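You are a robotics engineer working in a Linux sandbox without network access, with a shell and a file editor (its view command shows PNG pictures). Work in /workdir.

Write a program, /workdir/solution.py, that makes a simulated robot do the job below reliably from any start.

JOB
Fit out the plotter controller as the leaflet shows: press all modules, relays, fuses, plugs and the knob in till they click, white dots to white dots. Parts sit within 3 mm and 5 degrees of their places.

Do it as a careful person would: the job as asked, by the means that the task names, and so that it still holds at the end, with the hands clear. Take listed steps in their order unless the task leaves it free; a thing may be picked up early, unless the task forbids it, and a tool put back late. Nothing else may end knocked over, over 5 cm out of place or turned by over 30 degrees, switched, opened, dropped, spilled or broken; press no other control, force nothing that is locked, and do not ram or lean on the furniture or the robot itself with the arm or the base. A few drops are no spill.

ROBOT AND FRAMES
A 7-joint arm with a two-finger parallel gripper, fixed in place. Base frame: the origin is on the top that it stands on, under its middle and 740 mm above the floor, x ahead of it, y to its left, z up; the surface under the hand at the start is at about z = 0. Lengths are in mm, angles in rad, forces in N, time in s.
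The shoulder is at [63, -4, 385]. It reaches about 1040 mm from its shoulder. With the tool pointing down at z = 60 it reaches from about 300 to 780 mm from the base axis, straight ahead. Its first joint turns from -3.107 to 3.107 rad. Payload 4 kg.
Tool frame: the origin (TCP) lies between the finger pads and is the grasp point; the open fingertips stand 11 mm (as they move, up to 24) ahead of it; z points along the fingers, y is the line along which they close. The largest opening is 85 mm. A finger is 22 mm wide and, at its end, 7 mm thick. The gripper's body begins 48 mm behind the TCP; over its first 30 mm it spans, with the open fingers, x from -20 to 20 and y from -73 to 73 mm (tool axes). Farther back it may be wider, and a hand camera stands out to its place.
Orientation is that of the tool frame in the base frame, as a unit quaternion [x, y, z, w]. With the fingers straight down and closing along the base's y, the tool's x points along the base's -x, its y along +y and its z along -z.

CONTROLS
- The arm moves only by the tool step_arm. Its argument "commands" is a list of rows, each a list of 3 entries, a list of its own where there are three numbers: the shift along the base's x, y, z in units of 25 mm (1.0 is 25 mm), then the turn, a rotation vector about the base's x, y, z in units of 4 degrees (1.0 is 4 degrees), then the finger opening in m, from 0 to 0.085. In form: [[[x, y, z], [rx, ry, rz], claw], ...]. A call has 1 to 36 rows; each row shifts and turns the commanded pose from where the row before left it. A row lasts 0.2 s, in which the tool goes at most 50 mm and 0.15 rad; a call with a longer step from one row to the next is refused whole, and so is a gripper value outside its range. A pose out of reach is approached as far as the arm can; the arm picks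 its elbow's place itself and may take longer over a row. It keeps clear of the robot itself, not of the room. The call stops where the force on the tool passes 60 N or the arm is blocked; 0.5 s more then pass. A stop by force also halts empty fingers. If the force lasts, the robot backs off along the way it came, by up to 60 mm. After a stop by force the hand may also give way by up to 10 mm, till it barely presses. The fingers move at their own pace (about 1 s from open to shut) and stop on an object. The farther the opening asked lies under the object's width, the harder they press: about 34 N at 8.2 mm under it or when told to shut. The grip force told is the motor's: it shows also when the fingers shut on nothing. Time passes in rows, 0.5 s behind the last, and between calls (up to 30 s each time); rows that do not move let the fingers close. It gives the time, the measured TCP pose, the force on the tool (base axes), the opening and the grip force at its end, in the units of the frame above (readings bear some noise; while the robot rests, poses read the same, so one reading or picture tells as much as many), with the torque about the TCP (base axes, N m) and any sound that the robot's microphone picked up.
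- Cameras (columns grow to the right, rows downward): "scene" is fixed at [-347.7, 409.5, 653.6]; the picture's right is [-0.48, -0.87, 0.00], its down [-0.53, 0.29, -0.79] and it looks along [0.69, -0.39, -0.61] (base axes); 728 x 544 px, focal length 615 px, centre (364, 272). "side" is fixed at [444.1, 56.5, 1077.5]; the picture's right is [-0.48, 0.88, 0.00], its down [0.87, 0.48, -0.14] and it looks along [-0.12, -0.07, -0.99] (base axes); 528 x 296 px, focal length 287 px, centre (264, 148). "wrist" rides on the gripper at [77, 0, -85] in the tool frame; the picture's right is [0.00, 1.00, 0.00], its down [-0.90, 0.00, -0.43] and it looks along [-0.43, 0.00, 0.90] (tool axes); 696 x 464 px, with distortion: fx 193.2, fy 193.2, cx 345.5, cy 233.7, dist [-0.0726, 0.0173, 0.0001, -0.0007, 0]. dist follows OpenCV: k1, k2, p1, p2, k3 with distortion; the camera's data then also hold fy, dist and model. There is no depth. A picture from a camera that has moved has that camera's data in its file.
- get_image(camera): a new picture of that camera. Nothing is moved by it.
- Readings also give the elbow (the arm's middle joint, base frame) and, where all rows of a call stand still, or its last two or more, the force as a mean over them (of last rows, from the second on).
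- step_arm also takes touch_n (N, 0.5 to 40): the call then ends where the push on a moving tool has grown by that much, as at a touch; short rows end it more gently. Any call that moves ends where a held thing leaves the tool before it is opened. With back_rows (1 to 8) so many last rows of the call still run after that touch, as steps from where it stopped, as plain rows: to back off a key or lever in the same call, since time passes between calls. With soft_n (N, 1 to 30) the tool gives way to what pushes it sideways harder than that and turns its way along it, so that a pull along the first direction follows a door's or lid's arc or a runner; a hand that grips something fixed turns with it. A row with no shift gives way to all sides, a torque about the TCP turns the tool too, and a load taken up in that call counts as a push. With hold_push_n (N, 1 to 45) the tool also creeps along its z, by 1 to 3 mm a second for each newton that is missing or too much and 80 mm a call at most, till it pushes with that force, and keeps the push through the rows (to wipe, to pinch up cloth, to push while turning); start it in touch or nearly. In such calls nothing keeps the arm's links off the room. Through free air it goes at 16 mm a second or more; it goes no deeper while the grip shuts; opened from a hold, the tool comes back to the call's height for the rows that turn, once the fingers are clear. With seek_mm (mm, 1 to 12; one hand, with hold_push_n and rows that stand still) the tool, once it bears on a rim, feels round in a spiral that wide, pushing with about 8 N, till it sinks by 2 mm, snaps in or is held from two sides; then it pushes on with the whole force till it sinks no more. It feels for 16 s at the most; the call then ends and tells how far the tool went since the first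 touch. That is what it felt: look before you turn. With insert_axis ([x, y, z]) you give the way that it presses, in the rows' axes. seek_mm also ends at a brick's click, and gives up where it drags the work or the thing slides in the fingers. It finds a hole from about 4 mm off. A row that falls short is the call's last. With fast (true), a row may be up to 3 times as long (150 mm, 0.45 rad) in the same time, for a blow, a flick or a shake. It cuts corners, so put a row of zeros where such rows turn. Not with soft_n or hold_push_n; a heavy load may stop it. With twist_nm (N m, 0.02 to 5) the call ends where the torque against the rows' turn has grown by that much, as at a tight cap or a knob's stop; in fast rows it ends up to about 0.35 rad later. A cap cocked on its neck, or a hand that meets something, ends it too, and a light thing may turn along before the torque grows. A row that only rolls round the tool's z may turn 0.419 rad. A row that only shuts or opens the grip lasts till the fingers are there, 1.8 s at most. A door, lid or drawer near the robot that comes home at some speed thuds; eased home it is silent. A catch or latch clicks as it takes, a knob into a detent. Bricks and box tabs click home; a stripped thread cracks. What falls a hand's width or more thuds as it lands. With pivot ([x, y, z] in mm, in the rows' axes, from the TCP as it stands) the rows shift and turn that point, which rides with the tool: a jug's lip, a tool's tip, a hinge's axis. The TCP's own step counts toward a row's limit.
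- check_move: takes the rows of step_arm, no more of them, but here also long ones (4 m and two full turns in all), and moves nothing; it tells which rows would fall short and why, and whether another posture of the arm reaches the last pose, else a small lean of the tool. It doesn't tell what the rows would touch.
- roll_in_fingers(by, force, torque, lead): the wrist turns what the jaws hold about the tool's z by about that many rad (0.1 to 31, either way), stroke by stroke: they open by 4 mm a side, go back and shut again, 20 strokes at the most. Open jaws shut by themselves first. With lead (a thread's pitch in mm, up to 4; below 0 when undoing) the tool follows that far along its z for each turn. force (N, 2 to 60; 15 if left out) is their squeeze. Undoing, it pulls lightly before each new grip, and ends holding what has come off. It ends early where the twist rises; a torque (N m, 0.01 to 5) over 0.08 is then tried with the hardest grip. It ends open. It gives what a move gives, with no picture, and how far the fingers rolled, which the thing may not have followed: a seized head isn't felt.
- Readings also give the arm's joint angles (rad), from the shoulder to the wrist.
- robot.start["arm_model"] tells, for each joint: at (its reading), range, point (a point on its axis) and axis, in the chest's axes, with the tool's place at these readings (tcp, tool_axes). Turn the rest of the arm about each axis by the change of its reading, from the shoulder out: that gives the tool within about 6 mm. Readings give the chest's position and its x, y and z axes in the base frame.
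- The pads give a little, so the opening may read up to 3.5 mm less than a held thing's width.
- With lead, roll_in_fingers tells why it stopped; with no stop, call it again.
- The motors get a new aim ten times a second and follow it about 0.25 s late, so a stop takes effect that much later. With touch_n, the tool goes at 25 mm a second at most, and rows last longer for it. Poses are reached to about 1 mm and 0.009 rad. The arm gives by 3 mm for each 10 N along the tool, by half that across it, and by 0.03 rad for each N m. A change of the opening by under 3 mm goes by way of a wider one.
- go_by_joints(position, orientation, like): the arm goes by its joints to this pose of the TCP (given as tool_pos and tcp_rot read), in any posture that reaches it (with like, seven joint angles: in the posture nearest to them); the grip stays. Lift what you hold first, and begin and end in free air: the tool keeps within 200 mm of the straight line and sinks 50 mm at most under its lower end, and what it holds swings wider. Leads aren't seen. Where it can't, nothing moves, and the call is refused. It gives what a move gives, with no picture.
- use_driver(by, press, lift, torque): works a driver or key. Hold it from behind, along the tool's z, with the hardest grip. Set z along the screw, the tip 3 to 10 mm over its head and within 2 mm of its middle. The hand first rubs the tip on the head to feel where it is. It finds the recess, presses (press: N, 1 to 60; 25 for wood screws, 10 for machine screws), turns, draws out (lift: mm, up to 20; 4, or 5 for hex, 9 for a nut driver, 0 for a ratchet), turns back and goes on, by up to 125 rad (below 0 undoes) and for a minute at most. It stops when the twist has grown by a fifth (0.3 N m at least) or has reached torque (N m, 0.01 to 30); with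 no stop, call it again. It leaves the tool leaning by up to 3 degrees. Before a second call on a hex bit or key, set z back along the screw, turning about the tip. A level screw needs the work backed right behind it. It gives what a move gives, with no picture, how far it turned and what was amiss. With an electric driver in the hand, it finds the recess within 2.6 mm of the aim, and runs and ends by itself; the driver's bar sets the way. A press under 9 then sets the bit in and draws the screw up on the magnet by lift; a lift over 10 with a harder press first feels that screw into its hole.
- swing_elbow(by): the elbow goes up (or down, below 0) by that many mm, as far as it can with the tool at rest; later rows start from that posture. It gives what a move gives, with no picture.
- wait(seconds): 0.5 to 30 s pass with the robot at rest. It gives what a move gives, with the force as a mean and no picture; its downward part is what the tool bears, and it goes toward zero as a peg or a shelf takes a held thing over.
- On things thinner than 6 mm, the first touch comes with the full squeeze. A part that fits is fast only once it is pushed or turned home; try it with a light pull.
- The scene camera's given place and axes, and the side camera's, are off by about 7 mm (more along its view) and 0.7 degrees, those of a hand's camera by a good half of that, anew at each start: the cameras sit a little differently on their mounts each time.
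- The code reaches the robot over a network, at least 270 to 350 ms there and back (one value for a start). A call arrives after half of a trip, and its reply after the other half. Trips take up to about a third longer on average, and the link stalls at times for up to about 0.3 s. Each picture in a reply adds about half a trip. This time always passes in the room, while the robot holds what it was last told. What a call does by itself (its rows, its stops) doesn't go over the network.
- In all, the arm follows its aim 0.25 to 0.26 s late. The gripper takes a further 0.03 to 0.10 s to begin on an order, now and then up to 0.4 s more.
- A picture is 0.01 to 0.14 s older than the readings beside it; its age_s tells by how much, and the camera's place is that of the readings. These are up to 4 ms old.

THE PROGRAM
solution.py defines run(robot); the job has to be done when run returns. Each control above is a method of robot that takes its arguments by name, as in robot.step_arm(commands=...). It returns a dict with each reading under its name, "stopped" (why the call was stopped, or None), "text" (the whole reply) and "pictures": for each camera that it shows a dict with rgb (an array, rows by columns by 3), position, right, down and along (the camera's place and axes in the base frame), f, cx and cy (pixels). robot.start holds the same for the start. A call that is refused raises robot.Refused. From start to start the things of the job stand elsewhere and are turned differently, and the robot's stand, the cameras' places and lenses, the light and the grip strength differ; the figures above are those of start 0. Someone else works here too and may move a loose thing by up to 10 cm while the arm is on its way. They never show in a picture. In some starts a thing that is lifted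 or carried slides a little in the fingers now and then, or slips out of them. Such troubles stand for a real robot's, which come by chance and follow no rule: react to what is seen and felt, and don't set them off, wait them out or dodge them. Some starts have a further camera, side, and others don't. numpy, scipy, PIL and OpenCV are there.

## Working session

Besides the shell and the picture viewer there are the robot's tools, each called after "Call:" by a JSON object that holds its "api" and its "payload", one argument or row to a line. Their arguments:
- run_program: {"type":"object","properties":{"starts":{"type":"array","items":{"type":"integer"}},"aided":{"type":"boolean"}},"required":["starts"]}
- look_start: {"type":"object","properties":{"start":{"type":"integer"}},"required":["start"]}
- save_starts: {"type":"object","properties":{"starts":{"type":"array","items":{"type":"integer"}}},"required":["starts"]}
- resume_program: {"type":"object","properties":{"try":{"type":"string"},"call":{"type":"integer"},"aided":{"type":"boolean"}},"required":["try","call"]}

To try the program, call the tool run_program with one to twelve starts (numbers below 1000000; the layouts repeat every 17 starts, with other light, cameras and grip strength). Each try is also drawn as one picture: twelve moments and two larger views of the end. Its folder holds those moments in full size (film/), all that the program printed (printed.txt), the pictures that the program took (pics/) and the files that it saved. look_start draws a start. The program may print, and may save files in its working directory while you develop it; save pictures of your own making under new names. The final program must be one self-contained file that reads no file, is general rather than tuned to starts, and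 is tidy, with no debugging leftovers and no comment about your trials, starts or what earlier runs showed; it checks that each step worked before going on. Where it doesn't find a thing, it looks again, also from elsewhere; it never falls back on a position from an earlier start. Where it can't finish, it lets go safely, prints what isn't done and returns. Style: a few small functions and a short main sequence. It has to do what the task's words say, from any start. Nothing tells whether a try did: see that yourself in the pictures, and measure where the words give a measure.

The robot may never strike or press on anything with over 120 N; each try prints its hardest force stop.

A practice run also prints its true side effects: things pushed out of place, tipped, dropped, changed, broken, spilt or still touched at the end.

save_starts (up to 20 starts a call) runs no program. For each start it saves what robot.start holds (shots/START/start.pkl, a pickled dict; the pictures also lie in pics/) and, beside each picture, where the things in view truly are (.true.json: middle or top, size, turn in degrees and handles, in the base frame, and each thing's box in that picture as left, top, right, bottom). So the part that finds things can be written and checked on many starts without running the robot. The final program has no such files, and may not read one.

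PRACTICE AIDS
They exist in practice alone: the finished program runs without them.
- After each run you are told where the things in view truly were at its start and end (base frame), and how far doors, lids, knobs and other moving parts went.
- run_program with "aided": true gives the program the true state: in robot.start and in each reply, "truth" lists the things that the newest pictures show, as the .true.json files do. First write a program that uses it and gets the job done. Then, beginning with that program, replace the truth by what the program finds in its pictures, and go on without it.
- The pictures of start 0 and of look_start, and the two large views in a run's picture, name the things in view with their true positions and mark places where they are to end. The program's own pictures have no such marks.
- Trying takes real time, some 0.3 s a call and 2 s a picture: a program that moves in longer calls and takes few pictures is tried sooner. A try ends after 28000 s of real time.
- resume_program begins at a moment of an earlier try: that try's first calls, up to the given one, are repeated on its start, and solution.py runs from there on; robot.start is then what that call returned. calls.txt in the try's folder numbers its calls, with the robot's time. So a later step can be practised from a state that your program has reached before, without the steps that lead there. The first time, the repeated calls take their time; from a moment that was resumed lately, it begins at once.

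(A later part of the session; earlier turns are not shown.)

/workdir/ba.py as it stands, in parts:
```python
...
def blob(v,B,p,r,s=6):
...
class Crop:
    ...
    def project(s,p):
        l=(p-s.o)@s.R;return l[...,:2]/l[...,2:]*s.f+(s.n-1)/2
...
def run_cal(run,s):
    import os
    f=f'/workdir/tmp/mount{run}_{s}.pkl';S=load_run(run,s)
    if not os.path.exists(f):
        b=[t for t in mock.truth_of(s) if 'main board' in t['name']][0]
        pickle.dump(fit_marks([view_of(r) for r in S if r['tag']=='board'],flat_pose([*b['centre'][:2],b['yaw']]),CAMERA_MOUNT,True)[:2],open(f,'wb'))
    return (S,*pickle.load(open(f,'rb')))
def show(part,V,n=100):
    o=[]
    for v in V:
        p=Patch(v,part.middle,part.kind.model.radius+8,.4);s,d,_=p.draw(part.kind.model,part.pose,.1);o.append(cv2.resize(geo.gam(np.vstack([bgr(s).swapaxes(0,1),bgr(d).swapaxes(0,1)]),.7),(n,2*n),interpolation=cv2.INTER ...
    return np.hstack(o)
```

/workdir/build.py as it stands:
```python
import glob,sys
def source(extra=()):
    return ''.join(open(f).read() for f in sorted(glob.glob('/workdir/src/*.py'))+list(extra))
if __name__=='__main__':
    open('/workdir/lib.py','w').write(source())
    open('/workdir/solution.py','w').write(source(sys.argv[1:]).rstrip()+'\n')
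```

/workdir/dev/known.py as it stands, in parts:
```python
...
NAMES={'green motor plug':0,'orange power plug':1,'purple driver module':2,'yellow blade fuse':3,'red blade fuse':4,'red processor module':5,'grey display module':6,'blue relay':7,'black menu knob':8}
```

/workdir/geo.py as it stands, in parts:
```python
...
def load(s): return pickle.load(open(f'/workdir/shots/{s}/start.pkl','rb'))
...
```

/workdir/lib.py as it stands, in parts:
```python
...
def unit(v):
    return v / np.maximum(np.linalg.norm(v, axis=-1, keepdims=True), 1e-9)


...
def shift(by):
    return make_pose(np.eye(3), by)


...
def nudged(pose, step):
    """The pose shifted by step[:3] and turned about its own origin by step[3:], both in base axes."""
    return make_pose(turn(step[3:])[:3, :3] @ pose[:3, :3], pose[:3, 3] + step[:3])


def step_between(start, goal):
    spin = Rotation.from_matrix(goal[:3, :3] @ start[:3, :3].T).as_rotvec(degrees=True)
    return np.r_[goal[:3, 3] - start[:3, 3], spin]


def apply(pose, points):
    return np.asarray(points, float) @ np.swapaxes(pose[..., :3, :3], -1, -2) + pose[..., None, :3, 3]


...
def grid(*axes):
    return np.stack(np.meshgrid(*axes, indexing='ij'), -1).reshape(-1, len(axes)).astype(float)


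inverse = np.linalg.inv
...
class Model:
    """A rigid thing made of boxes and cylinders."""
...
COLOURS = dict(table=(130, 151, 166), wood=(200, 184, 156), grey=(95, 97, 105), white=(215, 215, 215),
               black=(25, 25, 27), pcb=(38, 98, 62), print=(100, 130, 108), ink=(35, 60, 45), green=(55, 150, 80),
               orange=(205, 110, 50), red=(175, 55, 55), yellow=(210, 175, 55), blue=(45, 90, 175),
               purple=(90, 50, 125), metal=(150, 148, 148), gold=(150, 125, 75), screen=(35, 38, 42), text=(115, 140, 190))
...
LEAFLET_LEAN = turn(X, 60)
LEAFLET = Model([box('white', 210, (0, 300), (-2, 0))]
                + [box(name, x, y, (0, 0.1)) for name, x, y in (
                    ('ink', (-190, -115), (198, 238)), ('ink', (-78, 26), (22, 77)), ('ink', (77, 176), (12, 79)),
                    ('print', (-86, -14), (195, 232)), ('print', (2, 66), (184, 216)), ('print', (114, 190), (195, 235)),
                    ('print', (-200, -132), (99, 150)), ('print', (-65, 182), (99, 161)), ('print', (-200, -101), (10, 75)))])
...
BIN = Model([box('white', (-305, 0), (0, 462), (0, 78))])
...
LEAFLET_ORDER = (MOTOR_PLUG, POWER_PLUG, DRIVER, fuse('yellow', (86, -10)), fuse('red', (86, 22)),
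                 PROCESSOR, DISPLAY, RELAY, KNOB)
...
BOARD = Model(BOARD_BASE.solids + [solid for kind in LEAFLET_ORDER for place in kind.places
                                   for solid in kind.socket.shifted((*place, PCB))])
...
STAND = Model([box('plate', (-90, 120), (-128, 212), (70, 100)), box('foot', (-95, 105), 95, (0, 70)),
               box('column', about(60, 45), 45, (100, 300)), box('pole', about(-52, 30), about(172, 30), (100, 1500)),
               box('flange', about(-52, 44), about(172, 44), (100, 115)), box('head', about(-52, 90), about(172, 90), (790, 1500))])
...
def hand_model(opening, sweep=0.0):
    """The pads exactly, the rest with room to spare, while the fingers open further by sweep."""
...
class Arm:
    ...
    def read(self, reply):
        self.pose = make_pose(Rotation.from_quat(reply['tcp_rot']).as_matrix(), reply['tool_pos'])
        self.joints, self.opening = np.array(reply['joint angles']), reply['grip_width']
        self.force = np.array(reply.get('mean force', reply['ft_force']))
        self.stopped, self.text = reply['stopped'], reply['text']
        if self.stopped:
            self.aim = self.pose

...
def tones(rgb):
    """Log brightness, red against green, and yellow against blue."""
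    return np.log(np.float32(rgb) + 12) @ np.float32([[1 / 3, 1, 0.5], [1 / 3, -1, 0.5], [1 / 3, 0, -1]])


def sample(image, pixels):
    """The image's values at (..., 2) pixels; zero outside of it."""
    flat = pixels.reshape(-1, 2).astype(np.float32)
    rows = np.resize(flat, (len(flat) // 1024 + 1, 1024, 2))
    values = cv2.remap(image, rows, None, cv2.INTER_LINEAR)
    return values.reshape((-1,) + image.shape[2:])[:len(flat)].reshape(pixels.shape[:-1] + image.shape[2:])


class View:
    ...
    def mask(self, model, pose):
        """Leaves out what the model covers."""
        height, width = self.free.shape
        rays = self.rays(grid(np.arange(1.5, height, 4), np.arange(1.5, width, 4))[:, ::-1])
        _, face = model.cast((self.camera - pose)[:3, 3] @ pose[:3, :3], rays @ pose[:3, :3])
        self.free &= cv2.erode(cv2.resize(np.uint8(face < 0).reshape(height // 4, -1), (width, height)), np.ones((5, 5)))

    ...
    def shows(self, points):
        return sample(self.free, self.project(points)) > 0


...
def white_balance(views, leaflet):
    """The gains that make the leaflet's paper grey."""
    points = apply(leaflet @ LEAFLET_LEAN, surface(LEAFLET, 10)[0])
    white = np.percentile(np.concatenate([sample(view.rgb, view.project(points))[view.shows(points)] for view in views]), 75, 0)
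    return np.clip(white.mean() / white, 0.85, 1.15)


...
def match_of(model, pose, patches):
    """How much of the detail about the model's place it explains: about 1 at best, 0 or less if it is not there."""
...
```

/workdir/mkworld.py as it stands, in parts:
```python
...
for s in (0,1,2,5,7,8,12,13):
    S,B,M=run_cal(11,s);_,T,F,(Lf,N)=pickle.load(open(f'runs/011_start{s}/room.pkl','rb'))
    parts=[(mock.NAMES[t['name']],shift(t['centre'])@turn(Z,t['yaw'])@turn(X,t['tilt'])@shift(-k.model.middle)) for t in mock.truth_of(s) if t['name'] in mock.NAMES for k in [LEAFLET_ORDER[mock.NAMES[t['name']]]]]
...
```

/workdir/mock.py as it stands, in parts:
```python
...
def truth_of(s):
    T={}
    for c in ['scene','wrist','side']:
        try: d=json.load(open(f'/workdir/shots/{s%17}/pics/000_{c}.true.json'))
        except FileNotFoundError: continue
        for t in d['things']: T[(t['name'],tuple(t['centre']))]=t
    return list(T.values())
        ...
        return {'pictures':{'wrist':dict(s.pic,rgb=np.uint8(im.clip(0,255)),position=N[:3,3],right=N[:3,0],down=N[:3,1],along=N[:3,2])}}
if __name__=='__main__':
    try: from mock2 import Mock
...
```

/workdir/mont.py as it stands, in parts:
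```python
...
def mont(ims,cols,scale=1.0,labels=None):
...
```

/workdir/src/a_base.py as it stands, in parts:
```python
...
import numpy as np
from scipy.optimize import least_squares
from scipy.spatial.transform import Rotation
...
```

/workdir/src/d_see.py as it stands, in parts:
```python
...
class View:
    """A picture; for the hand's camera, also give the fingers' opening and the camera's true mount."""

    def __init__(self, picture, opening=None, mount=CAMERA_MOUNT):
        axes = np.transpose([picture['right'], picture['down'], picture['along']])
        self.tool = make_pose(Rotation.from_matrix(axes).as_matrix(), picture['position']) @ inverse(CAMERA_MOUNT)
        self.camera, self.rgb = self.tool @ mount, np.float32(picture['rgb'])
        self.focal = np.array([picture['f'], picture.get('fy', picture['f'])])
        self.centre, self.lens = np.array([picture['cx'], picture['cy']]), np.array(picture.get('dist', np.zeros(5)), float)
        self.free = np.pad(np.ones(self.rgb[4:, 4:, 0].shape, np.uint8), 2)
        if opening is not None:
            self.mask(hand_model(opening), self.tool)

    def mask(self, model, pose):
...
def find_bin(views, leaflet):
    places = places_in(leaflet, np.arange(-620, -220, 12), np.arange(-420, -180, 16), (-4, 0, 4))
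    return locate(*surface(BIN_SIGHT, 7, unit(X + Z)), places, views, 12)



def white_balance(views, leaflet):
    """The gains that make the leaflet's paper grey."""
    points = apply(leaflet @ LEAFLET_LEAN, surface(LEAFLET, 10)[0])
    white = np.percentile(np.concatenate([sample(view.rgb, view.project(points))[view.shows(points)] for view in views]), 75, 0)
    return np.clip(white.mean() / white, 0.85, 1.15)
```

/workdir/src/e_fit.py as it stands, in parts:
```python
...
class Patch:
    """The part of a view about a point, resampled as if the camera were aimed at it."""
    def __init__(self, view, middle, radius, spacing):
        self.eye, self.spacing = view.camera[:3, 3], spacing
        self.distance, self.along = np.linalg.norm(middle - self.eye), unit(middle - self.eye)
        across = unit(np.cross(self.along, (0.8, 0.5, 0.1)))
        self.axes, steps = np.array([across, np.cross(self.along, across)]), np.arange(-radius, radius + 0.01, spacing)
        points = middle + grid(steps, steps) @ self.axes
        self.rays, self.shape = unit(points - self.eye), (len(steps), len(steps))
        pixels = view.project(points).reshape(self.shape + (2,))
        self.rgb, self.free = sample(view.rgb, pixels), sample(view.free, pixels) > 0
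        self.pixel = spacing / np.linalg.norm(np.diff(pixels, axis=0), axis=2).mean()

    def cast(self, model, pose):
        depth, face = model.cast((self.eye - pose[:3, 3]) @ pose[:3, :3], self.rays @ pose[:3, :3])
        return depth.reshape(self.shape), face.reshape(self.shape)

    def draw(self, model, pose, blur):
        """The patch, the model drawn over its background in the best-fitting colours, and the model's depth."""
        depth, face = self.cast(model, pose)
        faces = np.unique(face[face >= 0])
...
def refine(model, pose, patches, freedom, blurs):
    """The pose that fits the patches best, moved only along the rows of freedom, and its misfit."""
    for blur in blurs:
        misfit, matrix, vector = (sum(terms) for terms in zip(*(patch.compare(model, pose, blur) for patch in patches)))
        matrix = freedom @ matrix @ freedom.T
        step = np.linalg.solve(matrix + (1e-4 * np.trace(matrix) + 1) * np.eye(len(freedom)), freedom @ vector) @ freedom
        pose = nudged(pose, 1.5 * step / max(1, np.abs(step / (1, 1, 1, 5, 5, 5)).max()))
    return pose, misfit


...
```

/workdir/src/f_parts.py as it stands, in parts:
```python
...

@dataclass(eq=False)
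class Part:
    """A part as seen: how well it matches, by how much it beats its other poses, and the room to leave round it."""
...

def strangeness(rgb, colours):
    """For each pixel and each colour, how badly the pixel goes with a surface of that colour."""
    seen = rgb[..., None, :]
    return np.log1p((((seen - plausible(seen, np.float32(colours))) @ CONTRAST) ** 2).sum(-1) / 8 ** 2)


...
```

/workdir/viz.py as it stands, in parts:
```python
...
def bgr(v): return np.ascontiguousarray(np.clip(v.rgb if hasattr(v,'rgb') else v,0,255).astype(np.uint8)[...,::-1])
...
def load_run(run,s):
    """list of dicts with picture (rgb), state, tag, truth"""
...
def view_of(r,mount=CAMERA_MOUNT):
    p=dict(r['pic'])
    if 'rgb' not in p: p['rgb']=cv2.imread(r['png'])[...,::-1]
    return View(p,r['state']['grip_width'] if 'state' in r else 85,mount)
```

```bash
cd /workdir && grep -h -A1 'heard' runs/013_start*/log.txt | grep PROF; sed -n '140,162p;253,268p' runs/013_start7/log.txt | cut -c1-170
cat > t2.py <<'E'
from ba import *
o=[];lab=[]
for s,ks in ((7,(2,4,8,0)),(1,(1,5,6,7))):
    _,B,M=run_cal(11,s);S=load_run(13,s)
    for ki in ks:
        k=LEAFLET_ORDER[ki]
        for tag in ('lifted','above','released'):
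            r=[r for r in S if r['tag']==f'{k.name} {tag}'][-1];v=view_of(r,M);c=apply(v.tool,[22*Z])[0]
            C=Crop(v,c,60,3,-v.tool[:3,2]);o.append(geo.gam(bgr(C),.7));lab.append(tag)
cv2.imwrite('tmp/a.png',mont(o,6,1,lab))
E
python3 t2.py
```

```text
PROF [-0.18 -0.09  2.6 ] [ 0.04 -1.11 10.16] []
PROF [-0.29 -0.3   0.5 ] [ 2.63 -2.43 13.38] []
PROF [-0.39  0.03  0.49] [ 2.42 -0.55 11.81] []
PROF [-0.69 -0.18  1.  ] [ 2.42 -1.38 10.8 ] []
PROF [-0.34  0.12  0.3 ] [ 1.11 -1.45  9.66] []
PROF [-0.62  0.17  1.26] [ 0.16 -1.27  7.99] []
PROF [-0.43  0.25  1.  ] [0.94 1.97 3.33] []
PROF [0.15 0.13 1.5 ] [-0.63  0.16 10.03] []
    #101 go_b t184/129 dq 0.02 q [0.6  0.92 0.02 1.8  0.05 1.03 0.07]  -> [307.0, 147.2, 98.2] F [0.4, 0.5, 0.9] w 85.0 0.1
    #102 shot 20 red fuse look
moved [-0.16  0.53  0.   -0.    0.    1.35]
part [379.62 156.1   46.26] [380.02 165.44  -2.48] [0. 1. 0.] 1.0 1.0
plan 18.8 24.44135570616275 5.476642042012737 [-0.   -0.26 -0.97] [[0.   9.12 8.03]]
    #103 step t187/132 d [0. 0. 0.] g29.8  -> [306.7, 147.3, 98.1] F [-0.07, 0.01, -0.04] w 29.9 0.1
    #104 go_b t191/135 dq 0.00 q [0.44 0.5  0.01 2.18 0.05 1.07 0.04]  -> [216.2, 57.6, 219.1] F [0.0, -0.8, 0.9] w 29.9 0.0
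    #105 go_b t196/137 dq 0.03 q [-0.05  0.75  0.06  2.26  1.14 -0.09  0.18]  -> [437.0, -22.8, 74.9] F [0.4, -0.6, 0.0] w 29.9 0.2
    #106 go_b t200/139 dq 0.02 q [-0.5   0.99  0.15  2.36  2.26 -1.26  0.25]  -> [245.6, 128.3, 226.5] F [0.2, -0.3, 0.1] w 29.9 0.0
    #107 go_b t202/139 dq 0.01 q [-0.5   1.31 -0.01  2.02  1.98 -1.23  0.17]  -> [378.3, 134.5, 106.6] F [0.3, 0.3, -0.2] w 29.9 0.0
    #108 shot 21 red fuse hover
    #109 step t204/141 d [  0.37  -0.29 -31.  ] g29.8  -> [378.2, 133.9, 76.0] F [-0.11, -0.23, -0.41] w 29.9 0.0
    #110 step t206/142 d [  0.   0. -14.] g29.8 {'touch_n': 6} -> [378.3, 133.9, 61.5] F [0.7, -0.1, 0.7] w 29.9 0.0
    #111 step t207/143 d [0.37 0.31 0.1 ] g29.8  -> [379.2, 134.4, 61.5] F [0.22, 0.18, 0.23] w 29.9 0.1
    #112 step t209/144 d [-0.34 -0.12  0.07] g29.8  -> [379.3, 134.3, 61.4] F [-0.4, 0.5, 0.7] w 29.9 0.0
    #113 step t210/144 d [-0.41 -0.06  0.13] g29.8  -> [378.3, 133.8, 62.5] F [0.1, 0.0, -0.8] w 29.9 0.2
    #114 step t211/145 d [ 0.24  0.27 -0.58] g29.8  -> [379.1, 134.5, 61.3] F [-0.3, 0.4, 0.4] w 29.9 0.0
    #115 step t212/145 d [-0.28 -0.19  0.2 ] g29.8  -> [378.5, 134.1, 61.1] F [0.7, -0.1, 0.4] w 29.9 0.1
    #116 step t214/146 d [0.11 0.07 0.33] g29.8  -> [378.5, 134.1, 61.1] F [0.5, 0.7, -0.2] w 29.9 0.0
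    #117 step t215/146 d [0.11 0.07 0.33] g29.8  -> [379.3, 134.9, 62.1] F [0.6, -0.3, 0.0] w 29.9 0.1
err [ 0.63  0.69  0.5  -0.11 -0.02  0.11]
    #118 shot 22 red fuse open
    #119 step t217/149 d [0. 0. 0.] g0.0  -> [379.2, 134.8, 62.1] F [0.07, 0.1, 0.05] w 18.7 29.5
    #180 shot 33 knob hover
    #181 step t330/241 d [ -0.53  -0.56 -30.98] g29.2  -> [241.2, 305.3, 41.9] F [0.04, 0.06, -0.54] w 29.3 0.1
    #182 step t331/242 d [ 0.37  0.22 -0.05] g29.2  -> [241.3, 305.3, 40.9] F [-0.7, -0.7, -0.4] w 29.3 0.1
    #183 step t332/242 d [0.31 0.22 0.6 ] g29.2  -> [242.1, 306.0, 42.3] F [0.3, -0.1, 0.4] w 29.3 0.1
    #184 step t333/243 d [-0.21 -0.24 -0.31] g29.2  -> [241.1, 305.3, 42.2] F [0.0, -0.7, -0.8] w 29.3 0.2
    #185 step t335/243 d [ 0.44  0.22 -0.25] g29.2  -> [242.6, 305.2, 42.2] F [-0.3, -0.2, 0.1] w 29.3 0.0
    #186 step t336/244 d [-0.54  0.28 -0.25] g29.2  -> [241.9, 306.0, 42.0] F [-0.1, -0.4, -0.5] w 29.3 0.1
    #187 step t338/245 d [  0.   0. -14.] g29.2 {'touch_n': 6} -> [241.3, 305.6, 28.2] F [0.7, -0.2, 0.3] w 29.3 0.1
    #188 step t339/245 d [ 0.47  0.04 -0.38] g29.2  -> [241.6, 305.4, 27.0] F [0.09, 0.34, -0.03] w 29.3 0.1
    #189 step t340/246 d [0.11 0.15 0.53] g29.2  -> [242.2, 306.0, 27.3] F [0.4, -0.9, 0.5] w 29.3 0.1
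    #190 step t342/246 d [-0.28 -0.24  0.34] g29.2  -> [242.0, 306.0, 28.3] F [-0.3, 0.8, -1.2] w 29.3 0.1
    #191 step t343/247 d [-0.15 -0.24 -0.31] g29.2  -> [242.0, 306.3, 27.3] F [-0.3, -0.5, 0.0] w 29.3 0.1
    #192 step t344/247 d [-0.15 -0.43  0.34] g29.2  -> [241.9, 305.2, 27.7] F [0.0, 0.3, 0.2] w 29.3 0.1
    #193 step t345/248 d [-0.08  0.28  0.08] g29.2  -> [241.9, 305.1, 27.6] F [0.5, 0.5, -0.3] w 29.3 0.1
    #194 step t347/248 d [-0.08  0.35  0.14] g29.2  -> [242.0, 305.9, 27.7] F [-0.6, -0.6, 0.1] w 29.3 0.0
err [ 0.23  0.26 -0.12 -0.03  0.46 -0.23]
```

View /workdir/tmp/a.png

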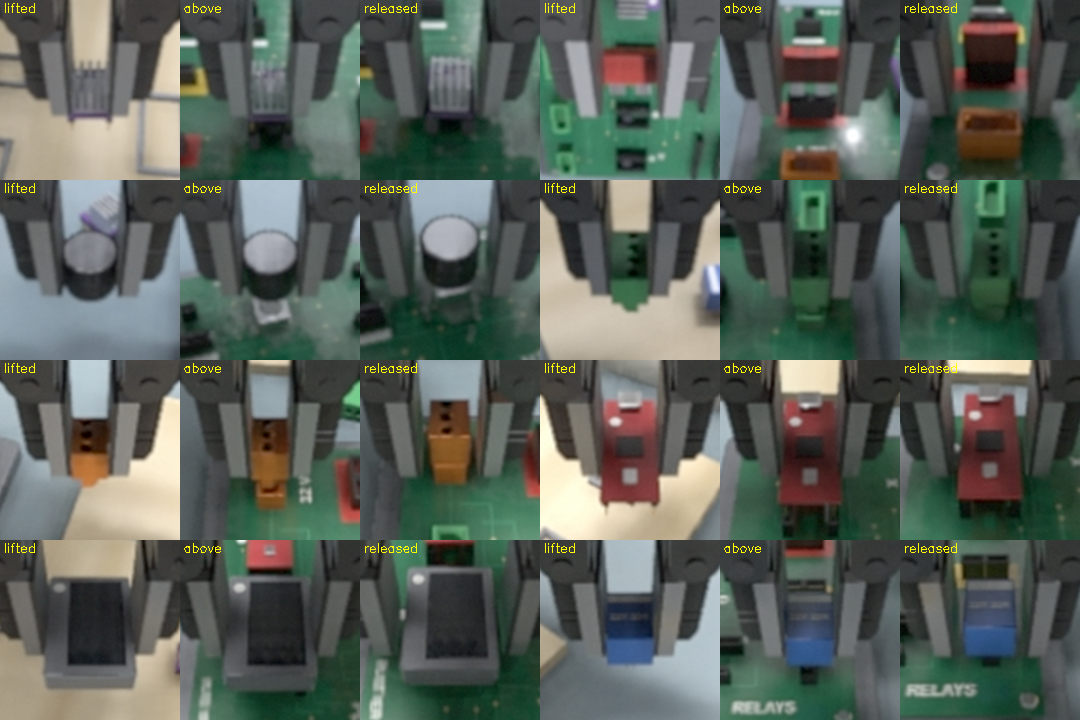

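```bash
cd /workdir
cat > t3.py <<'E'
from ba import *
from scipy import ndimage
HUES=('green','orange','purple','yellow','red','blue')
def colour_votes(rgb):
    t=tones(rgb);own=tones([COLOURS[n] for n in HUES])[:,1:]
    along=t[...,1:]@unit(own).T
    v=np.clip((along-np.float32((.3,.4,.12,.45,.35,.45)))/.25,0,1)*(along==along.max(2,keepdims=True))
    dark=np.clip((np.percentile(t[...,0],70)-t[...,0]-.75)/.3,0,1)*(1-v.max(2))
    return np.dstack([v,dark])
def survey_views(s,tag='survey'):
    S,B,M=run_cal(11,s);_,T,F,(Lf,N)=pickle.load(open(f'runs/011_start{s}/room.pkl','rb'));wb=white_balance([view_of(r,M) for r in S if r['tag']=='room'],Lf)
    V=[view_of(r,M) for r in S if r['tag']==tag]
    for v in V:
        v.rgb*=np.float32(wb)
        for m,P in((STAND,np.eye(4)),(BOARD,B),(LEAFLET,Lf@LEAFLET_LEAN),(BIN,N)): v.mask(m,P)
    return V,B,T,F
if __name__=='__main__':
  o=[]
  for s in (0,1,2,5,7,8,12,13):
    V,B,T,F=survey_views(s);t0=time.time()
    xs,ys,zs=np.arange(-60,1070,3),np.arange(-560,200,3),(4,12,20);P=np.float32(apply(F,grid(xs,ys,zs)));tot=0;W=1e-9;im=0
    for v in V:
        px=v.project(P);w=sample(v.free,px)*(250/np.linalg.norm(P-v.camera[:3,3],axis=1))**4
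        tot=tot+w[:,None]*sample(np.float32(colour_votes(v.rgb)),px);W=W+w[:,None];im=im+w[:,None]*sample(v.rgb,px)
    E=(tot/(W+.03)).reshape(len(xs),len(ys),3,-1);E=ndimage.gaussian_filter(E,(1.6,1.6,0,0));A=E.sum(3)
    pk=np.argwhere((A==ndimage.maximum_filter(A,(13,13,5)))&(A>.08));C=P.reshape(A.shape+(3,))
    tr=[t for t in mock.truth_of(s) if t['name'] in mock.NAMES];used=set();L=[]
    for t in tr:
        d=[np.linalg.norm(C[tuple(p)][:2]-t['centre'][:2]) for p in pk];i=np.argmin(d);e=E[tuple(pk[i])];used.add(i)
        L.append(f"{t['name'][:3]}>{(HUES+('blk',))[e.argmax()][:3]} {e.sum():.2f}/{d[i]:.0f}")
    print(s,round(time.time()-t0,1),' '.join(L));print('   extra',[(np.int32(apply(inverse(F),[C[tuple(p)]])[0,:2]).tolist(),(HUES+('blk',))[E[tuple(p)].argmax()][:3],round(float(A[tuple(p)]),2)) for i,p in enumerate(pk) if i not in used])
    if s in(0,5,12): o+=[bgr((im/W).reshape(A.shape+(3,))[:,::-1,1].swapaxes(0,1)),bgr(np.repeat(255*A.max(2)[:,::-1].T[...,None]**.5,3,2))]
  cv2.imwrite('tmp/a.png',mont(o,2,1.3))
E
export OMP_NUM_THREADS=1 OPENBLAS_NUM_THREADS=1; python3 t3.py
```

```text
0 0.9 pur>pur 0.39/5 pur>blk 0.36/3 pur>pur 0.30/4 pur>pur 0.32/4 gre>gre 0.77/2 gre>gre 0.76/1 gre>gre 0.93/2 gre>gre 0.72/1 ora>ora 0.78/2 red>red 0.74/3 yel>yel 0.73/5 blu>blu 0.70/3 blu>blu 0.62/2 red>red 0.94/2 gre>blk 0.98/5
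   extra [([20, -560], 'blk', 0.65), ([29, -502], 'blk', 0.61), ([33, -523], 'blk', 0.64), ([69, -481], 'blk', 0.28), ([71, -503], 'blk', 0.27), ([81, -181], 'blk', 0.2), ([90, -305], 'blk', 0.54), ([120, -359], 'blk', 0.97), ([129, -299], 'blk', 0.63), ([137, -218], 'blk', 0.78), ([159, -299], 'blk', 0.64), ([185, -176], 'blk', 0.16), ([204, 148], 'blk', 0.14), ([237, -295], 'blk', 0.14), ([276, -283], 'blk', 0.16), ([276, 193], 'blk', 0.75), ([282, -379], 'blk', 0.2), ([282, -178], 'blk', 0.12), ([284, 160], 'blk', 0.65), ([299, -401], 'blk', 0.2), ([357, -491], 'blk', 0.19), ([528, 198], 'blk', 0.62), ([552, -97], 'blk', 0.09), ([558, 160], 'blk', 0.43), ([558, 199], 'blk', 0.6), ([569, 93], 'blk', 0.42), ([636, 31], 'blk', 0.34), ([662, -101], 'blk', 0.09), ([669, -172], 'blk', 0.25), ([731, -173], 'blk', 0.23), ([749, -100], 'blk', 0.13), ([801, -274], 'blk', 0.31)]
1 0.8 pur>pur 0.29/3 pur>pur 0.35/5 pur>pur 0.33/4 pur>pur 0.29/6 gre>gre 0.75/3 gre>gre 0.76/1 gre>gre 0.82/9 gre>gre 0.88/1 ora>ora 0.81/3 red>red 0.79/3 yel>yel 0.68/2 blu>blu 0.46/5 blu>blu 0.76/4 red>red 0.94/3 gre>blk 0.17/19
   extra [([12, -88], 'blk', 0.14), ([98, -241], 'blk', 0.46), ([111, -275], 'blk', 0.11), ([242, 190], 'blk', 0.48), ([260, -266], 'blk', 0.08), ([339, -559], 'blk', 0.08), ([392, -11], 'blk', 0.11), ([545, 81], 'blk', 0.31), ([546, 115], 'blk', 0.26), ([566, 75], 'blk', 0.3), ([608, -178], 'blk', 0.09), ([638, 129], 'blk', 0.17), ([648, 43], 'blk', 0.18), ([672, -259], 'blk', 0.08), ([684, -187], 'blk', 0.14), ([737, -368], 'blk', 0.9), ([794, -287], 'blk', 0.1), ([798, -361], 'blk', 0.95), ([863, -443], 'blk', 0.45)]
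2 0.7 pur>pur 0.29/4 pur>pur 0.09/8 pur>blk 0.33/4 pur>blk 0.34/14 gre>gre 0.84/1 gre>gre 0.81/3 gre>gre 0.89/3 gre>gre 0.57/2 ora>ora 0.84/1 red>red 0.69/16 yel>yel 0.72/4 blu>blu 0.86/3 blu>blu 0.57/5 red>red 0.71/11 gre>blk 0.48/11
   extra [([24, 49], 'blk', 0.23), ([32, 114], 'blk', 0.36), ([269, -131], 'blk', 0.44), ([399, -53], 'blk', 0.31), ([459, -560], 'blk', 0.1), ([519, -226], 'blk', 0.15), ([549, -250], 'blk', 0.17), ([549, 79], 'blk', 0.37), ([548, 145], 'blk', 0.4), ([570, 73], 'blk', 0.37), ([569, 132], 'blk', 0.4), ([608, -245], 'blk', 0.09), ([615, -5], 'blk', 0.11), ([641, 174], 'blk', 0.18), ([647, -460], 'blk', 0.78), ([663, -59], 'blk', 0.18), ([678, -440], 'blk', 0.84), ([690, -398], 'blk', 0.95), ([737, -178], 'blk', 0.08), ([800, -247], 'blk', 0.16), ([813, -367], 'blk', 0.92), ([870, -370], 'blk', 0.88), ([926, -416], 'blk', 0.9), ([983, -529], 'blk', 0.09)]
5 0.7 pur>blk 0.45/6 pur>pur 0.22/4 pur>blk 0.47/9 pur>pur 0.46/2 gre>gre 0.68/2 gre>gre 0.68/5 gre>gre 0.91/3 gre>gre 0.89/2 ora>ora 0.72/1 red>red 0.72/3 yel>yel 0.31/2 blu>blu 0.86/1 blu>blu 0.75/3 red>red 0.90/4 gre>blk 0.31/18
   extra [([17, -295], 'blk', 0.13), ([18, 30], 'blk', 0.48), ([30, -179], 'blk', 0.71), ([111, -302], 'blk', 0.18), ([309, 180], 'blk', 0.79), ([326, 139], 'blk', 0.6), ([381, -10], 'blk', 0.42), ([458, -512], 'blk', 0.95), ([518, -397], 'blk', 0.34), ([617, 90], 'blk', 0.28), ([618, 139], 'blk', 0.28), ([648, -347], 'blk', 0.68), ([657, -295], 'blk', 0.2), ([732, -418], 'blk', 0.92)]
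7 0.7 pur>pur 0.36/7 pur>pur 0.15/6 pur>pur 0.23/3 pur>pur 0.42/3 gre>gre 0.88/3 gre>gre 0.69/2 gre>gre 0.74/1 gre>gre 0.59/6 ora>ora 0.80/5 red>red 0.73/3 yel>yel 0.59/3 blu>blu 0.74/3 blu>blu 0.61/2 red>red 0.93/7 gre>blk 0.88/6
   extra [([6, 39], 'blk', 0.27), ([288, 193], 'blk', 0.71), ([299, 138], 'blk', 0.58), ([311, -239], 'blk', 0.58), ([444, -559], 'blk', 0.18), ([450, -472], 'blk', 0.77), ([491, -400], 'blk', 0.93), ([546, -121], 'blk', 0.08), ([555, -176], 'blk', 0.12), ([582, -362], 'blk', 0.87), ([600, -178], 'blk', 0.1), ([606, -250], 'blk', 0.09), ([623, -7], 'blk', 0.08), ([627, -367], 'blk', 0.84), ([660, 30], 'blk', 0.17), ([734, -449], 'blk', 0.9), ([795, -290], 'blk', 0.09)]
8 0.7 pur>pur 0.43/4 pur>pur 0.51/5 pur>pur 0.52/3 pur>blk 0.56/6 gre>gre 0.75/1 gre>gre 0.75/4 gre>gre 0.81/2 gre>gre 0.82/1 ora>ora 0.76/2 red>red 0.81/1 yel>yel 0.67/5 blu>blu 0.33/9 blu>blu 0.82/2 red>red 0.91/3 gre>blk 0.87/3
   extra [([-54, -352], 'blk', 0.21), ([-29, -361], 'blk', 0.25), ([2, -361], 'blk', 0.31), ([5, -265], 'blk', 0.1), ([5, 0], 'blk', 0.1), ([6, 30], 'blk', 0.13), ([36, -361], 'blk', 0.35), ([68, -127], 'blk', 0.65), ([116, -185], 'blk', 0.18), ([134, -98], 'blk', 0.17), ([158, -325], 'blk', 0.98), ([185, -365], 'blk', 0.94), ([243, -443], 'blk', 0.09), ([270, -286], 'blk', 0.22), ([270, -239], 'blk', 0.19), ([270, -187], 'blk', 0.1), ([270, -142], 'blk', 0.09), ([269, -80], 'blk', 0.14), ([297, -154], 'blk', 0.12), ([297, 199], 'blk', 0.55), ([299, -98], 'blk', 0.09), ([540, 199], 'blk', 0.6), ([563, 135], 'blk', 0.54), ([566, 199], 'blk', 0.6), ([599, -187], 'blk', 0.17), ([618, -271], 'blk', 0.08), ([627, 49], 'blk', 0.26), ([662, -188], 'blk', 0.24), ([792, -121], 'blk', 0.1), ([803, -290], 'blk', 0.3)]
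12 0.7 pur>pur 0.15/5 pur>pur 0.25/8 pur>pur 0.46/3 pur>pur 0.37/3 gre>gre 0.86/3 gre>gre 0.88/1 gre>gre 0.79/2 gre>gre 0.83/3 ora>ora 0.80/2 red>red 0.78/4 yel>yel 0.73/2 blu>blu 0.80/3 blu>blu 0.69/4 red>red 0.94/4 gre>blk 0.73/9
   extra [([135, -377], 'blk', 0.3), ([224, 192], 'blk', 0.37), ([272, -289], 'blk', 0.12), ([293, -560], 'blk', 0.27), ([342, -560], 'blk', 0.26), ([402, -323], 'blk', 0.3), ([479, -560], 'blk', 0.14), ([545, 73], 'blk', 0.59), ([581, -560], 'blk', 0.08), ([594, -170], 'blk', 0.09), ([603, -247], 'blk', 0.08), ([623, -559], 'blk', 0.14), ([630, -299], 'blk', 0.09), ([641, 46], 'blk', 0.26), ([648, 109], 'blk', 0.21), ([662, -241], 'blk', 0.08), ([662, -164], 'blk', 0.16), ([707, -92], 'blk', 0.09), ([725, -343], 'blk', 0.11), ([725, -167], 'blk', 0.13), ([735, -404], 'blk', 0.39), ([737, -95], 'blk', 0.08), ([791, -560], 'blk', 0.87), ([876, -296], 'blk', 0.98), ([974, -355], 'blk', 0.09)]
13 0.7 pur>pur 0.27/4 pur>pur 0.34/5 pur>pur 0.49/2 pur>pur 0.41/1 gre>gre 0.53/2 gre>gre 0.91/3 gre>gre 0.83/6 gre>gre 0.72/3 red>red 0.38/4 yel>yel 0.70/4 blu>blu 0.84/4 blu>blu 0.57/11 red>red 0.90/14 gre>blk 0.31/4 bla>blk 0.63/2
   extra [([113, -56], 'blk', 0.11), ([324, -560], 'blk', 0.17), ([353, -559], 'blk', 0.18), ([387, -25], 'blk', 0.09), ([413, -26], 'blk', 0.15), ([425, -559], 'blk', 0.23), ([443, -367], 'blk', 0.12), ([518, -473], 'blk', 0.26), ([534, -538], 'blk', 0.13), ([542, -88], 'blk', 0.14), ([603, -274], 'blk', 0.17), ([641, 90], 'ora', 0.75), ([687, -452], 'blk', 0.9), ([750, -349], 'blk', 0.98), ([858, -332], 'blk', 0.9), ([1010, -437], 'blk', 0.11), ([1067, -385], 'blk', 0.12)]
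```

View /workdir/tmp/a.png

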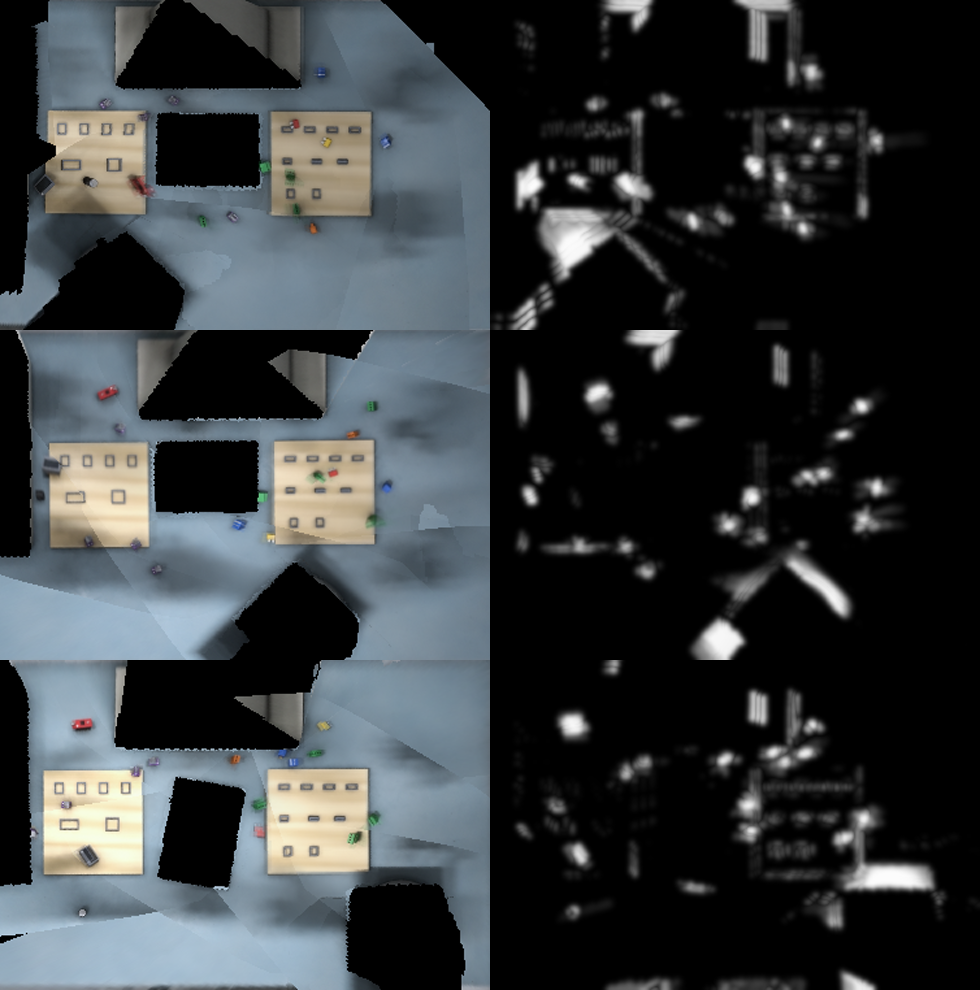

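```bash
cd /workdir && python3 - <<'E'
p='src/f_parts.py';s=open(p).read()
s=s.replace('''def strangeness(''','''def colour_votes(rgb, seen):
    """For a top view in cells of 3 mm: how clearly each cell shows each of the hues, and lastly a dark blob."""
    level, chroma = np.split(tones(rgb), [1], -1)
    along = chroma @ unit(tones([COLOURS[hue] for hue in HUES])[:, 1:]).T
    hues = np.clip((along - np.float32(list(HUES.values()))) / 0.25, 0, 1) * (along == along.max(-1, keepdims=True))
    narrow, wide = (cv2.morphologyEx(level[..., 0] * seen, cv2.MORPH_CLOSE, cv2.getStructuringElement(cv2.MORPH_ELLIPSE, size))
                    for size in ((3, 3), (17, 17)))
    return np.concatenate([hues, (np.clip((wide - narrow - 0.25) / 0.7, 0, 1) * (1 - hues.max(-1)))[..., None]], -1)


def spots(views, frame, spans, before=()):
    """(strength, colour, point) where the views agree on a patch of colour; with earlier views, only on new ones."""
    axes = [np.arange(*span, step) for span, step in zip(spans, (3, 3, 8))]
    points = np.float32(apply(frame, grid(*axes))).reshape(*map(len, axes), 3)
    votes, weights = 0, 0.03
    for view, earlier in itertools.zip_longest(views, before):
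        rgb, seen = sample(view.rgb, view.project(points)), view.shows(points)
        weight = (seen * (250 / np.linalg.norm(points - view.camera[:3, 3], axis=-1)) ** 4)[..., None]
        change = np.abs(tones(rgb) - tones(sample(earlier.rgb, earlier.project(points)))).sum(-1, keepdims=True) if earlier else 1
        votes, weights = votes + weight * colour_votes(rgb, seen) * (change > 0.3), weights + weight
    votes = ndimage.gaussian_filter(votes / weights, (2.2, 2.2, 0, 0))
    peaks = np.argwhere((votes == ndimage.maximum_filter(votes, (11, 11, 9, 1))) & (votes > 0.025))
    return sorted(((votes[x, y, z, hue], [*HUES, 'black'][hue], np.float64(points[x, y, z])) for x, y, z, hue in peaks),
                  key=lambda spot: -spot[0])


def strangeness(''')
s=s.replace('''@dataclass(eq=False)
class Part:''','''HUES = dict(green=0.3, orange=0.4, purple=0.12, yellow=0.45, red=0.35, blue=0.45)  # with the least chroma that counts


@dataclass(eq=False)
class Part:''')
open(p,'w').write(s)
p='src/a_base.py';s=open(p).read()
s=s.replace("from scipy.optimize","from scipy import ndimage\nfrom scipy.optimize")
open(p,'w').write(s)
p='t3.py';s=open(p).read()
s='from ba import *\n'+s[s.index('def survey_views'):s.index("  o=[]")]+'''  for s in (0,1,2,5,7,8,12,13):
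    V,B,T,F=survey_views(s);t0=time.time();R=spots(V,F,((0,1070),(-540,200),(4,21)))
    tr=[t for t in mock.truth_of(s) if t['name'] in mock.NAMES];used=set();L=[]
    for t in tr:
        k=LEAFLET_ORDER[mock.NAMES[t['name']]];d=[np.linalg.norm(p[:2]-t['centre'][:2])+1e3*(c!=k.colour) for _,c,p in R];i=np.argmin(d)
        L.append(f"{k.colour[:3]} {R[i][0]:.2f}/{d[i]:.0f}")
    print(s,round(time.time()-t0,1),' '.join(L));print('   extra',*[(np.int32(apply(inverse(F),[p])[0,:2]).tolist(),c[:3],round(float(v),2)) for v,c,p in R if min(np.linalg.norm(p[:2]-t['centre'][:2]) for t in tr)>22][:7])
'''
open(p,'w').write(s)
E
export OMP_NUM_THREADS=1 OPENBLAS_NUM_THREADS=1; python3 build.py; python3 t3.py
```

```text
0 0.9 pur 0.24/3 pur 0.14/8 pur 0.17/4 pur 0.18/5 gre 0.62/2 gre 0.55/1 gre 0.82/2 gre 0.54/0 ora 0.57/2 red 0.53/4 yel 0.54/5 blu 0.52/4 blu 0.38/2 red 0.76/8 bla 0.85/8
   extra ([147, -218], 'bla', 0.61) ([15, -539], 'bla', 0.36) ([290, 197], 'bla', 0.34) ([227, 198], 'bla', 0.34) ([594, 198], 'bla', 0.3) ([530, 197], 'bla', 0.22) ([728, -174], 'bla', 0.19)
1 0.9 pur 0.20/4 pur 0.22/2 pur 0.22/5 pur 0.18/6 gre 0.59/2 gre 0.58/1 gre 0.70/6 gre 0.71/1 ora 0.66/1 red 0.57/4 yel 0.48/1 blu 0.33/5 blu 0.60/3 red 0.70/11 bla 0.76/6
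   extra ([96, -236], 'bla', 0.33) ([242, 192], 'bla', 0.27) ([113, -273], 'bla', 0.27) ([612, -179], 'bla', 0.16) ([90, -65], 'bla', 0.15) ([744, -368], 'bla', 0.15) ([680, -189], 'bla', 0.11)
2 0.8 pur 0.19/3 pur 0.06/9 pur 0.12/7 pur 0.08/8 gre 0.66/2 gre 0.66/4 gre 0.65/3 gre 0.42/3 ora 0.68/0 red 0.48/16 yel 0.53/5 blu 0.68/1 blu 0.29/1 red 0.60/5 bla 0.50/7
   extra ([269, -131], 'bla', 0.44) ([671, -174], 'bla', 0.2) ([731, -176], 'bla', 0.18) ([605, -176], 'bla', 0.15) ([651, 95], 'bla', 0.14) ([320, -57], 'bla', 0.12) ([570, 111], 'bla', 0.12)
5 0.9 pur 0.16/4 pur 0.12/5 pur 0.13/4 pur 0.22/3 gre 0.49/2 gre 0.53/6 gre 0.80/4 gre 0.67/2 ora 0.53/2 red 0.51/4 yel 0.24/4 blu 0.67/1 blu 0.62/4 red 0.77/4 bla 0.37/10
   extra ([27, -177], 'bla', 0.51) ([305, 198], 'bla', 0.33) ([348, 197], 'bla', 0.32) ([675, -167], 'bla', 0.2) ([734, -168], 'bla', 0.2) ([608, -171], 'bla', 0.19) ([720, -392], 'bla', 0.11)
7 0.8 pur 0.22/9 pur 0.09/5 pur 0.16/5 pur 0.24/2 gre 0.73/11 gre 0.54/14 gre 0.53/1 gre 0.44/7 ora 0.62/7 red 0.53/3 yel 0.40/3 blu 0.56/3 blu 0.38/2 red 0.75/7 bla 0.70/5
   extra ([312, -239], 'bla', 0.43) ([257, 198], 'bla', 0.36) ([668, -174], 'bla', 0.2) ([729, -176], 'bla', 0.19) ([599, -173], 'bla', 0.19) ([89, -300], 'bla', 0.11) ([300, 146], 'bla', 0.11)
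8 0.8 pur 0.25/5 pur 0.26/2 pur 0.26/8 pur 0.18/13 gre 0.56/2 gre 0.56/5 gre 0.65/3 gre 0.66/2 ora 0.58/1 red 0.57/3 yel 0.46/4 blu 0.23/7 blu 0.54/2 red 0.64/11 bla 0.68/4
   extra ([69, -128], 'bla', 0.54) ([294, 198], 'bla', 0.32) ([252, 197], 'bla', 0.32) ([575, 198], 'bla', 0.31) ([218, 198], 'bla', 0.28) ([594, 171], 'bla', 0.24) ([603, -194], 'bla', 0.23)
12 0.9 pur 0.06/4 pur 0.17/8 pur 0.32/7 pur 0.27/4 gre 0.70/2 gre 0.69/1 gre 0.58/5 gre 0.66/2 ora 0.60/3 red 0.58/5 yel 0.52/3 blu 0.58/5 blu 0.50/4 red 0.76/8 bla 0.82/5
   extra ([138, -375], 'bla', 0.22) ([339, -540], 'bla', 0.19) ([558, 95], 'bla', 0.19) ([570, -540], 'bla', 0.18) ([593, -540], 'bla', 0.18) ([536, -540], 'bla', 0.18) ([506, -539], 'bla', 0.17)
13 0.9 pur 0.19/4 pur 0.14/1 pur 0.33/3 pur 0.23/5 gre 0.40/1 gre 0.77/2 gre 0.61/2 gre 0.53/1 red 0.28/4 yel 0.54/3 blu 0.66/2 blu 0.38/10 red 0.75/15 bla 0.78/6 bla 0.54/4
   extra ([465, -540], 'bla', 0.66) ([642, 92], 'ora', 0.57) ([413, -539], 'bla', 0.33) ([723, -143], 'bla', 0.19) ([665, -143], 'bla', 0.18) ([594, -147], 'bla', 0.12) ([842, -237], 'bla', 0.11)
```

```bash
cd /workdir && python3 - <<'E'
p='src/d_see.py';s=open(p).read()
s=s.replace("""        if opening is not None:
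            self.mask(hand_model(opening), self.tool)
""","""        self.things = []
        if opening is not None:
            solids = hand_model(opening).solids
            self.things.append((Model(solids[:2]), self.tool))
            self.mask(Model(solids[4:]), self.tool)
""")
s=s.replace('''"""A picture; for the hand's camera, also give the fingers' opening and the camera's true mount."""''','''"""A picture, with the known things that may hide others; for the hand's camera, give the opening and the mount."""''')
s=s.replace("""


def white_balance""","""

def white_balance""").replace("views, 12)\n\n\n\ndef","views, 12)\n\n\ndef")
open(p,'w').write(s)
p='src/e_fit.py';s=open(p).read()
s=s.replace("""axis=2).mean()

    def cast(self, model, pose):
        depth, face = model.cast((self.eye - pose[:3, 3]) @ pose[:3, :3], self.rays @ pose[:3, :3])
        return depth.reshape(self.shape), face.reshape(self.shape)
""","""axis=2).mean()
        self.hidden_from = np.inf
        for model, pose in view.things:
            self.hidden_from = np.minimum(self.hidden_from, self.cast(model, pose)[0].ravel() + 3)

    def cast(self, model, pose):
        depth, face = model.cast((self.eye - pose[:3, 3]) @ pose[:3, :3], self.rays @ pose[:3, :3])
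        return depth.reshape(self.shape), np.where(depth < self.hidden_from, face, -1).reshape(self.shape)
""")
s=s.replace("""    for blur in blurs:
        misfit,""","""    drift = np.zeros(6)
    for blur in blurs:
        misfit,""").replace("""        pose = nudged(pose, 1.5 * step / max(1, np.abs(step / (1, 1, 1, 5, 5, 5)).max()))
""","""        drift = 1.4 * step / max(1, np.abs(step / (1, 1, 1, 5, 5, 5)).max()) + MOM * drift * (drift @ vector > 0)
        pose = nudged(pose, drift)
""")
s+="MOM=0.6\n"
open(p,'w').write(s)
E
python3 build.py
cat > t2.py <<'E'
from ba import *
o=[];lab=[]
for s,ks in ((7,(2,4,8,0)),(1,(1,5,6,7))):
    _,B,M=run_cal(11,s);S=load_run(13,s)
    wb=white_balance([view_of(r,M) for r in _ if r['tag']=='room'],pickle.load(open(f'runs/011_start{s}/room.pkl','rb'))[3][0])
    for ki in ks:
        k=LEAFLET_ORDER[ki];H,H0=pickle.load(open(f'runs/013_start{s}/hold{ki}.pkl','rb'));e=apply(H,[k.model.middle])[0]-apply(H0,[k.model.middle])[0];H=shift(e*(1,0,1))@H0;L=[]
        for tag in ('shut','lifted','over','above'):
            r=[r for r in S if r['tag']==f'{k.name} {tag}'][-1];v=view_of(r,M);v.rgb*=np.float32(wb);P=v.tool@H;c=apply(P,[k.model.middle])[0];R=v.tool[:3,:3]
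            pt=[Patch(v,c,k.model.radius+8,.5)];F=np.array([np.r_[R[:,0],0,0,0],np.r_[R[:,2],0,0,0],np.r_[0,0,0,R[:,1]]])
            Q,_=refine(k.model,P,pt,F,(1.5,1.5,1,1,1,.7,.7,.7,.5,.5,.5,.5));d=apply(Q,[k.model.middle])[0]-c;al=pt[0].along
            L.append(f"[{d@np.cross(R[:,1],al):5.1f} {d@al:5.1f} {step_between(P,Q)[3:]@R[:,1]:5.1f} m{match_of(k.model,P,pt):.2f} {match_of(k.model,Q,pt):.2f}]")
            if tag in('lifted','over'): o.append(show(Part(k,P),[v],130))
        print(k.name[:6].ljust(6),*L)
cv2.imwrite('tmp/a.png',mont(o,8,1))
E
python3 t2.py
```

```text
driver [  1.0   3.7   1.5 m0.61 0.67] [  1.2  12.8  -3.4 m0.59 0.75] [  2.8  24.9   0.3 m0.45 0.49] [  0.4  26.6 -11.5 m0.19 0.29]
red fu [  1.0   4.6  -0.0 m0.50 0.59] [  0.8   2.1   2.7 m0.58 0.62] [  0.7   4.3   4.5 m0.52 0.53] [  0.5  -0.6  -0.4 m0.42 0.46]
knob   [  0.9  -9.0   3.2 m0.79 0.75] [ -0.1   2.1  -2.2 m0.73 0.76] [  0.2   6.6   2.0 m0.71 0.74] [  0.0   4.5   0.3 m0.72 0.75]
motor  [ -9.9  25.1 -58.3 m0.54 0.36] [ -0.0   3.3  -1.4 m0.67 0.69] [  1.2  16.7   3.6 m0.44 0.42] [ -8.1  16.0 -48.7 m0.38 0.31]
power  [  0.4  -0.6  -1.4 m0.67 0.68] [  0.4   2.1  -1.7 m0.54 0.59] [ -0.7  -9.1   1.6 m0.51 0.47] [  0.9  -1.5   3.1 m0.54 0.57]
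proces [ -1.8  31.1 -23.9 m0.62 0.48] [  0.2   0.5  -0.5 m0.65 0.66] [  0.1   1.2   0.7 m0.56 0.58] [ -0.9  20.0 -14.3 m0.55 0.55]
displa [  0.1  -1.6   3.6 m0.80 0.82] [ -0.2   0.4   3.2 m0.81 0.85] [ -0.1  10.8  -4.9 m0.75 0.76] [ -0.1   2.2  -2.8 m0.70 0.70]
relay  [  2.1 -16.0   9.9 m0.73 0.67] [  0.2   0.4  -2.3 m0.56 0.58] [  2.8  24.3   8.3 m0.47 0.55] [  0.9   7.6   0.0 m0.48 0.52]
```

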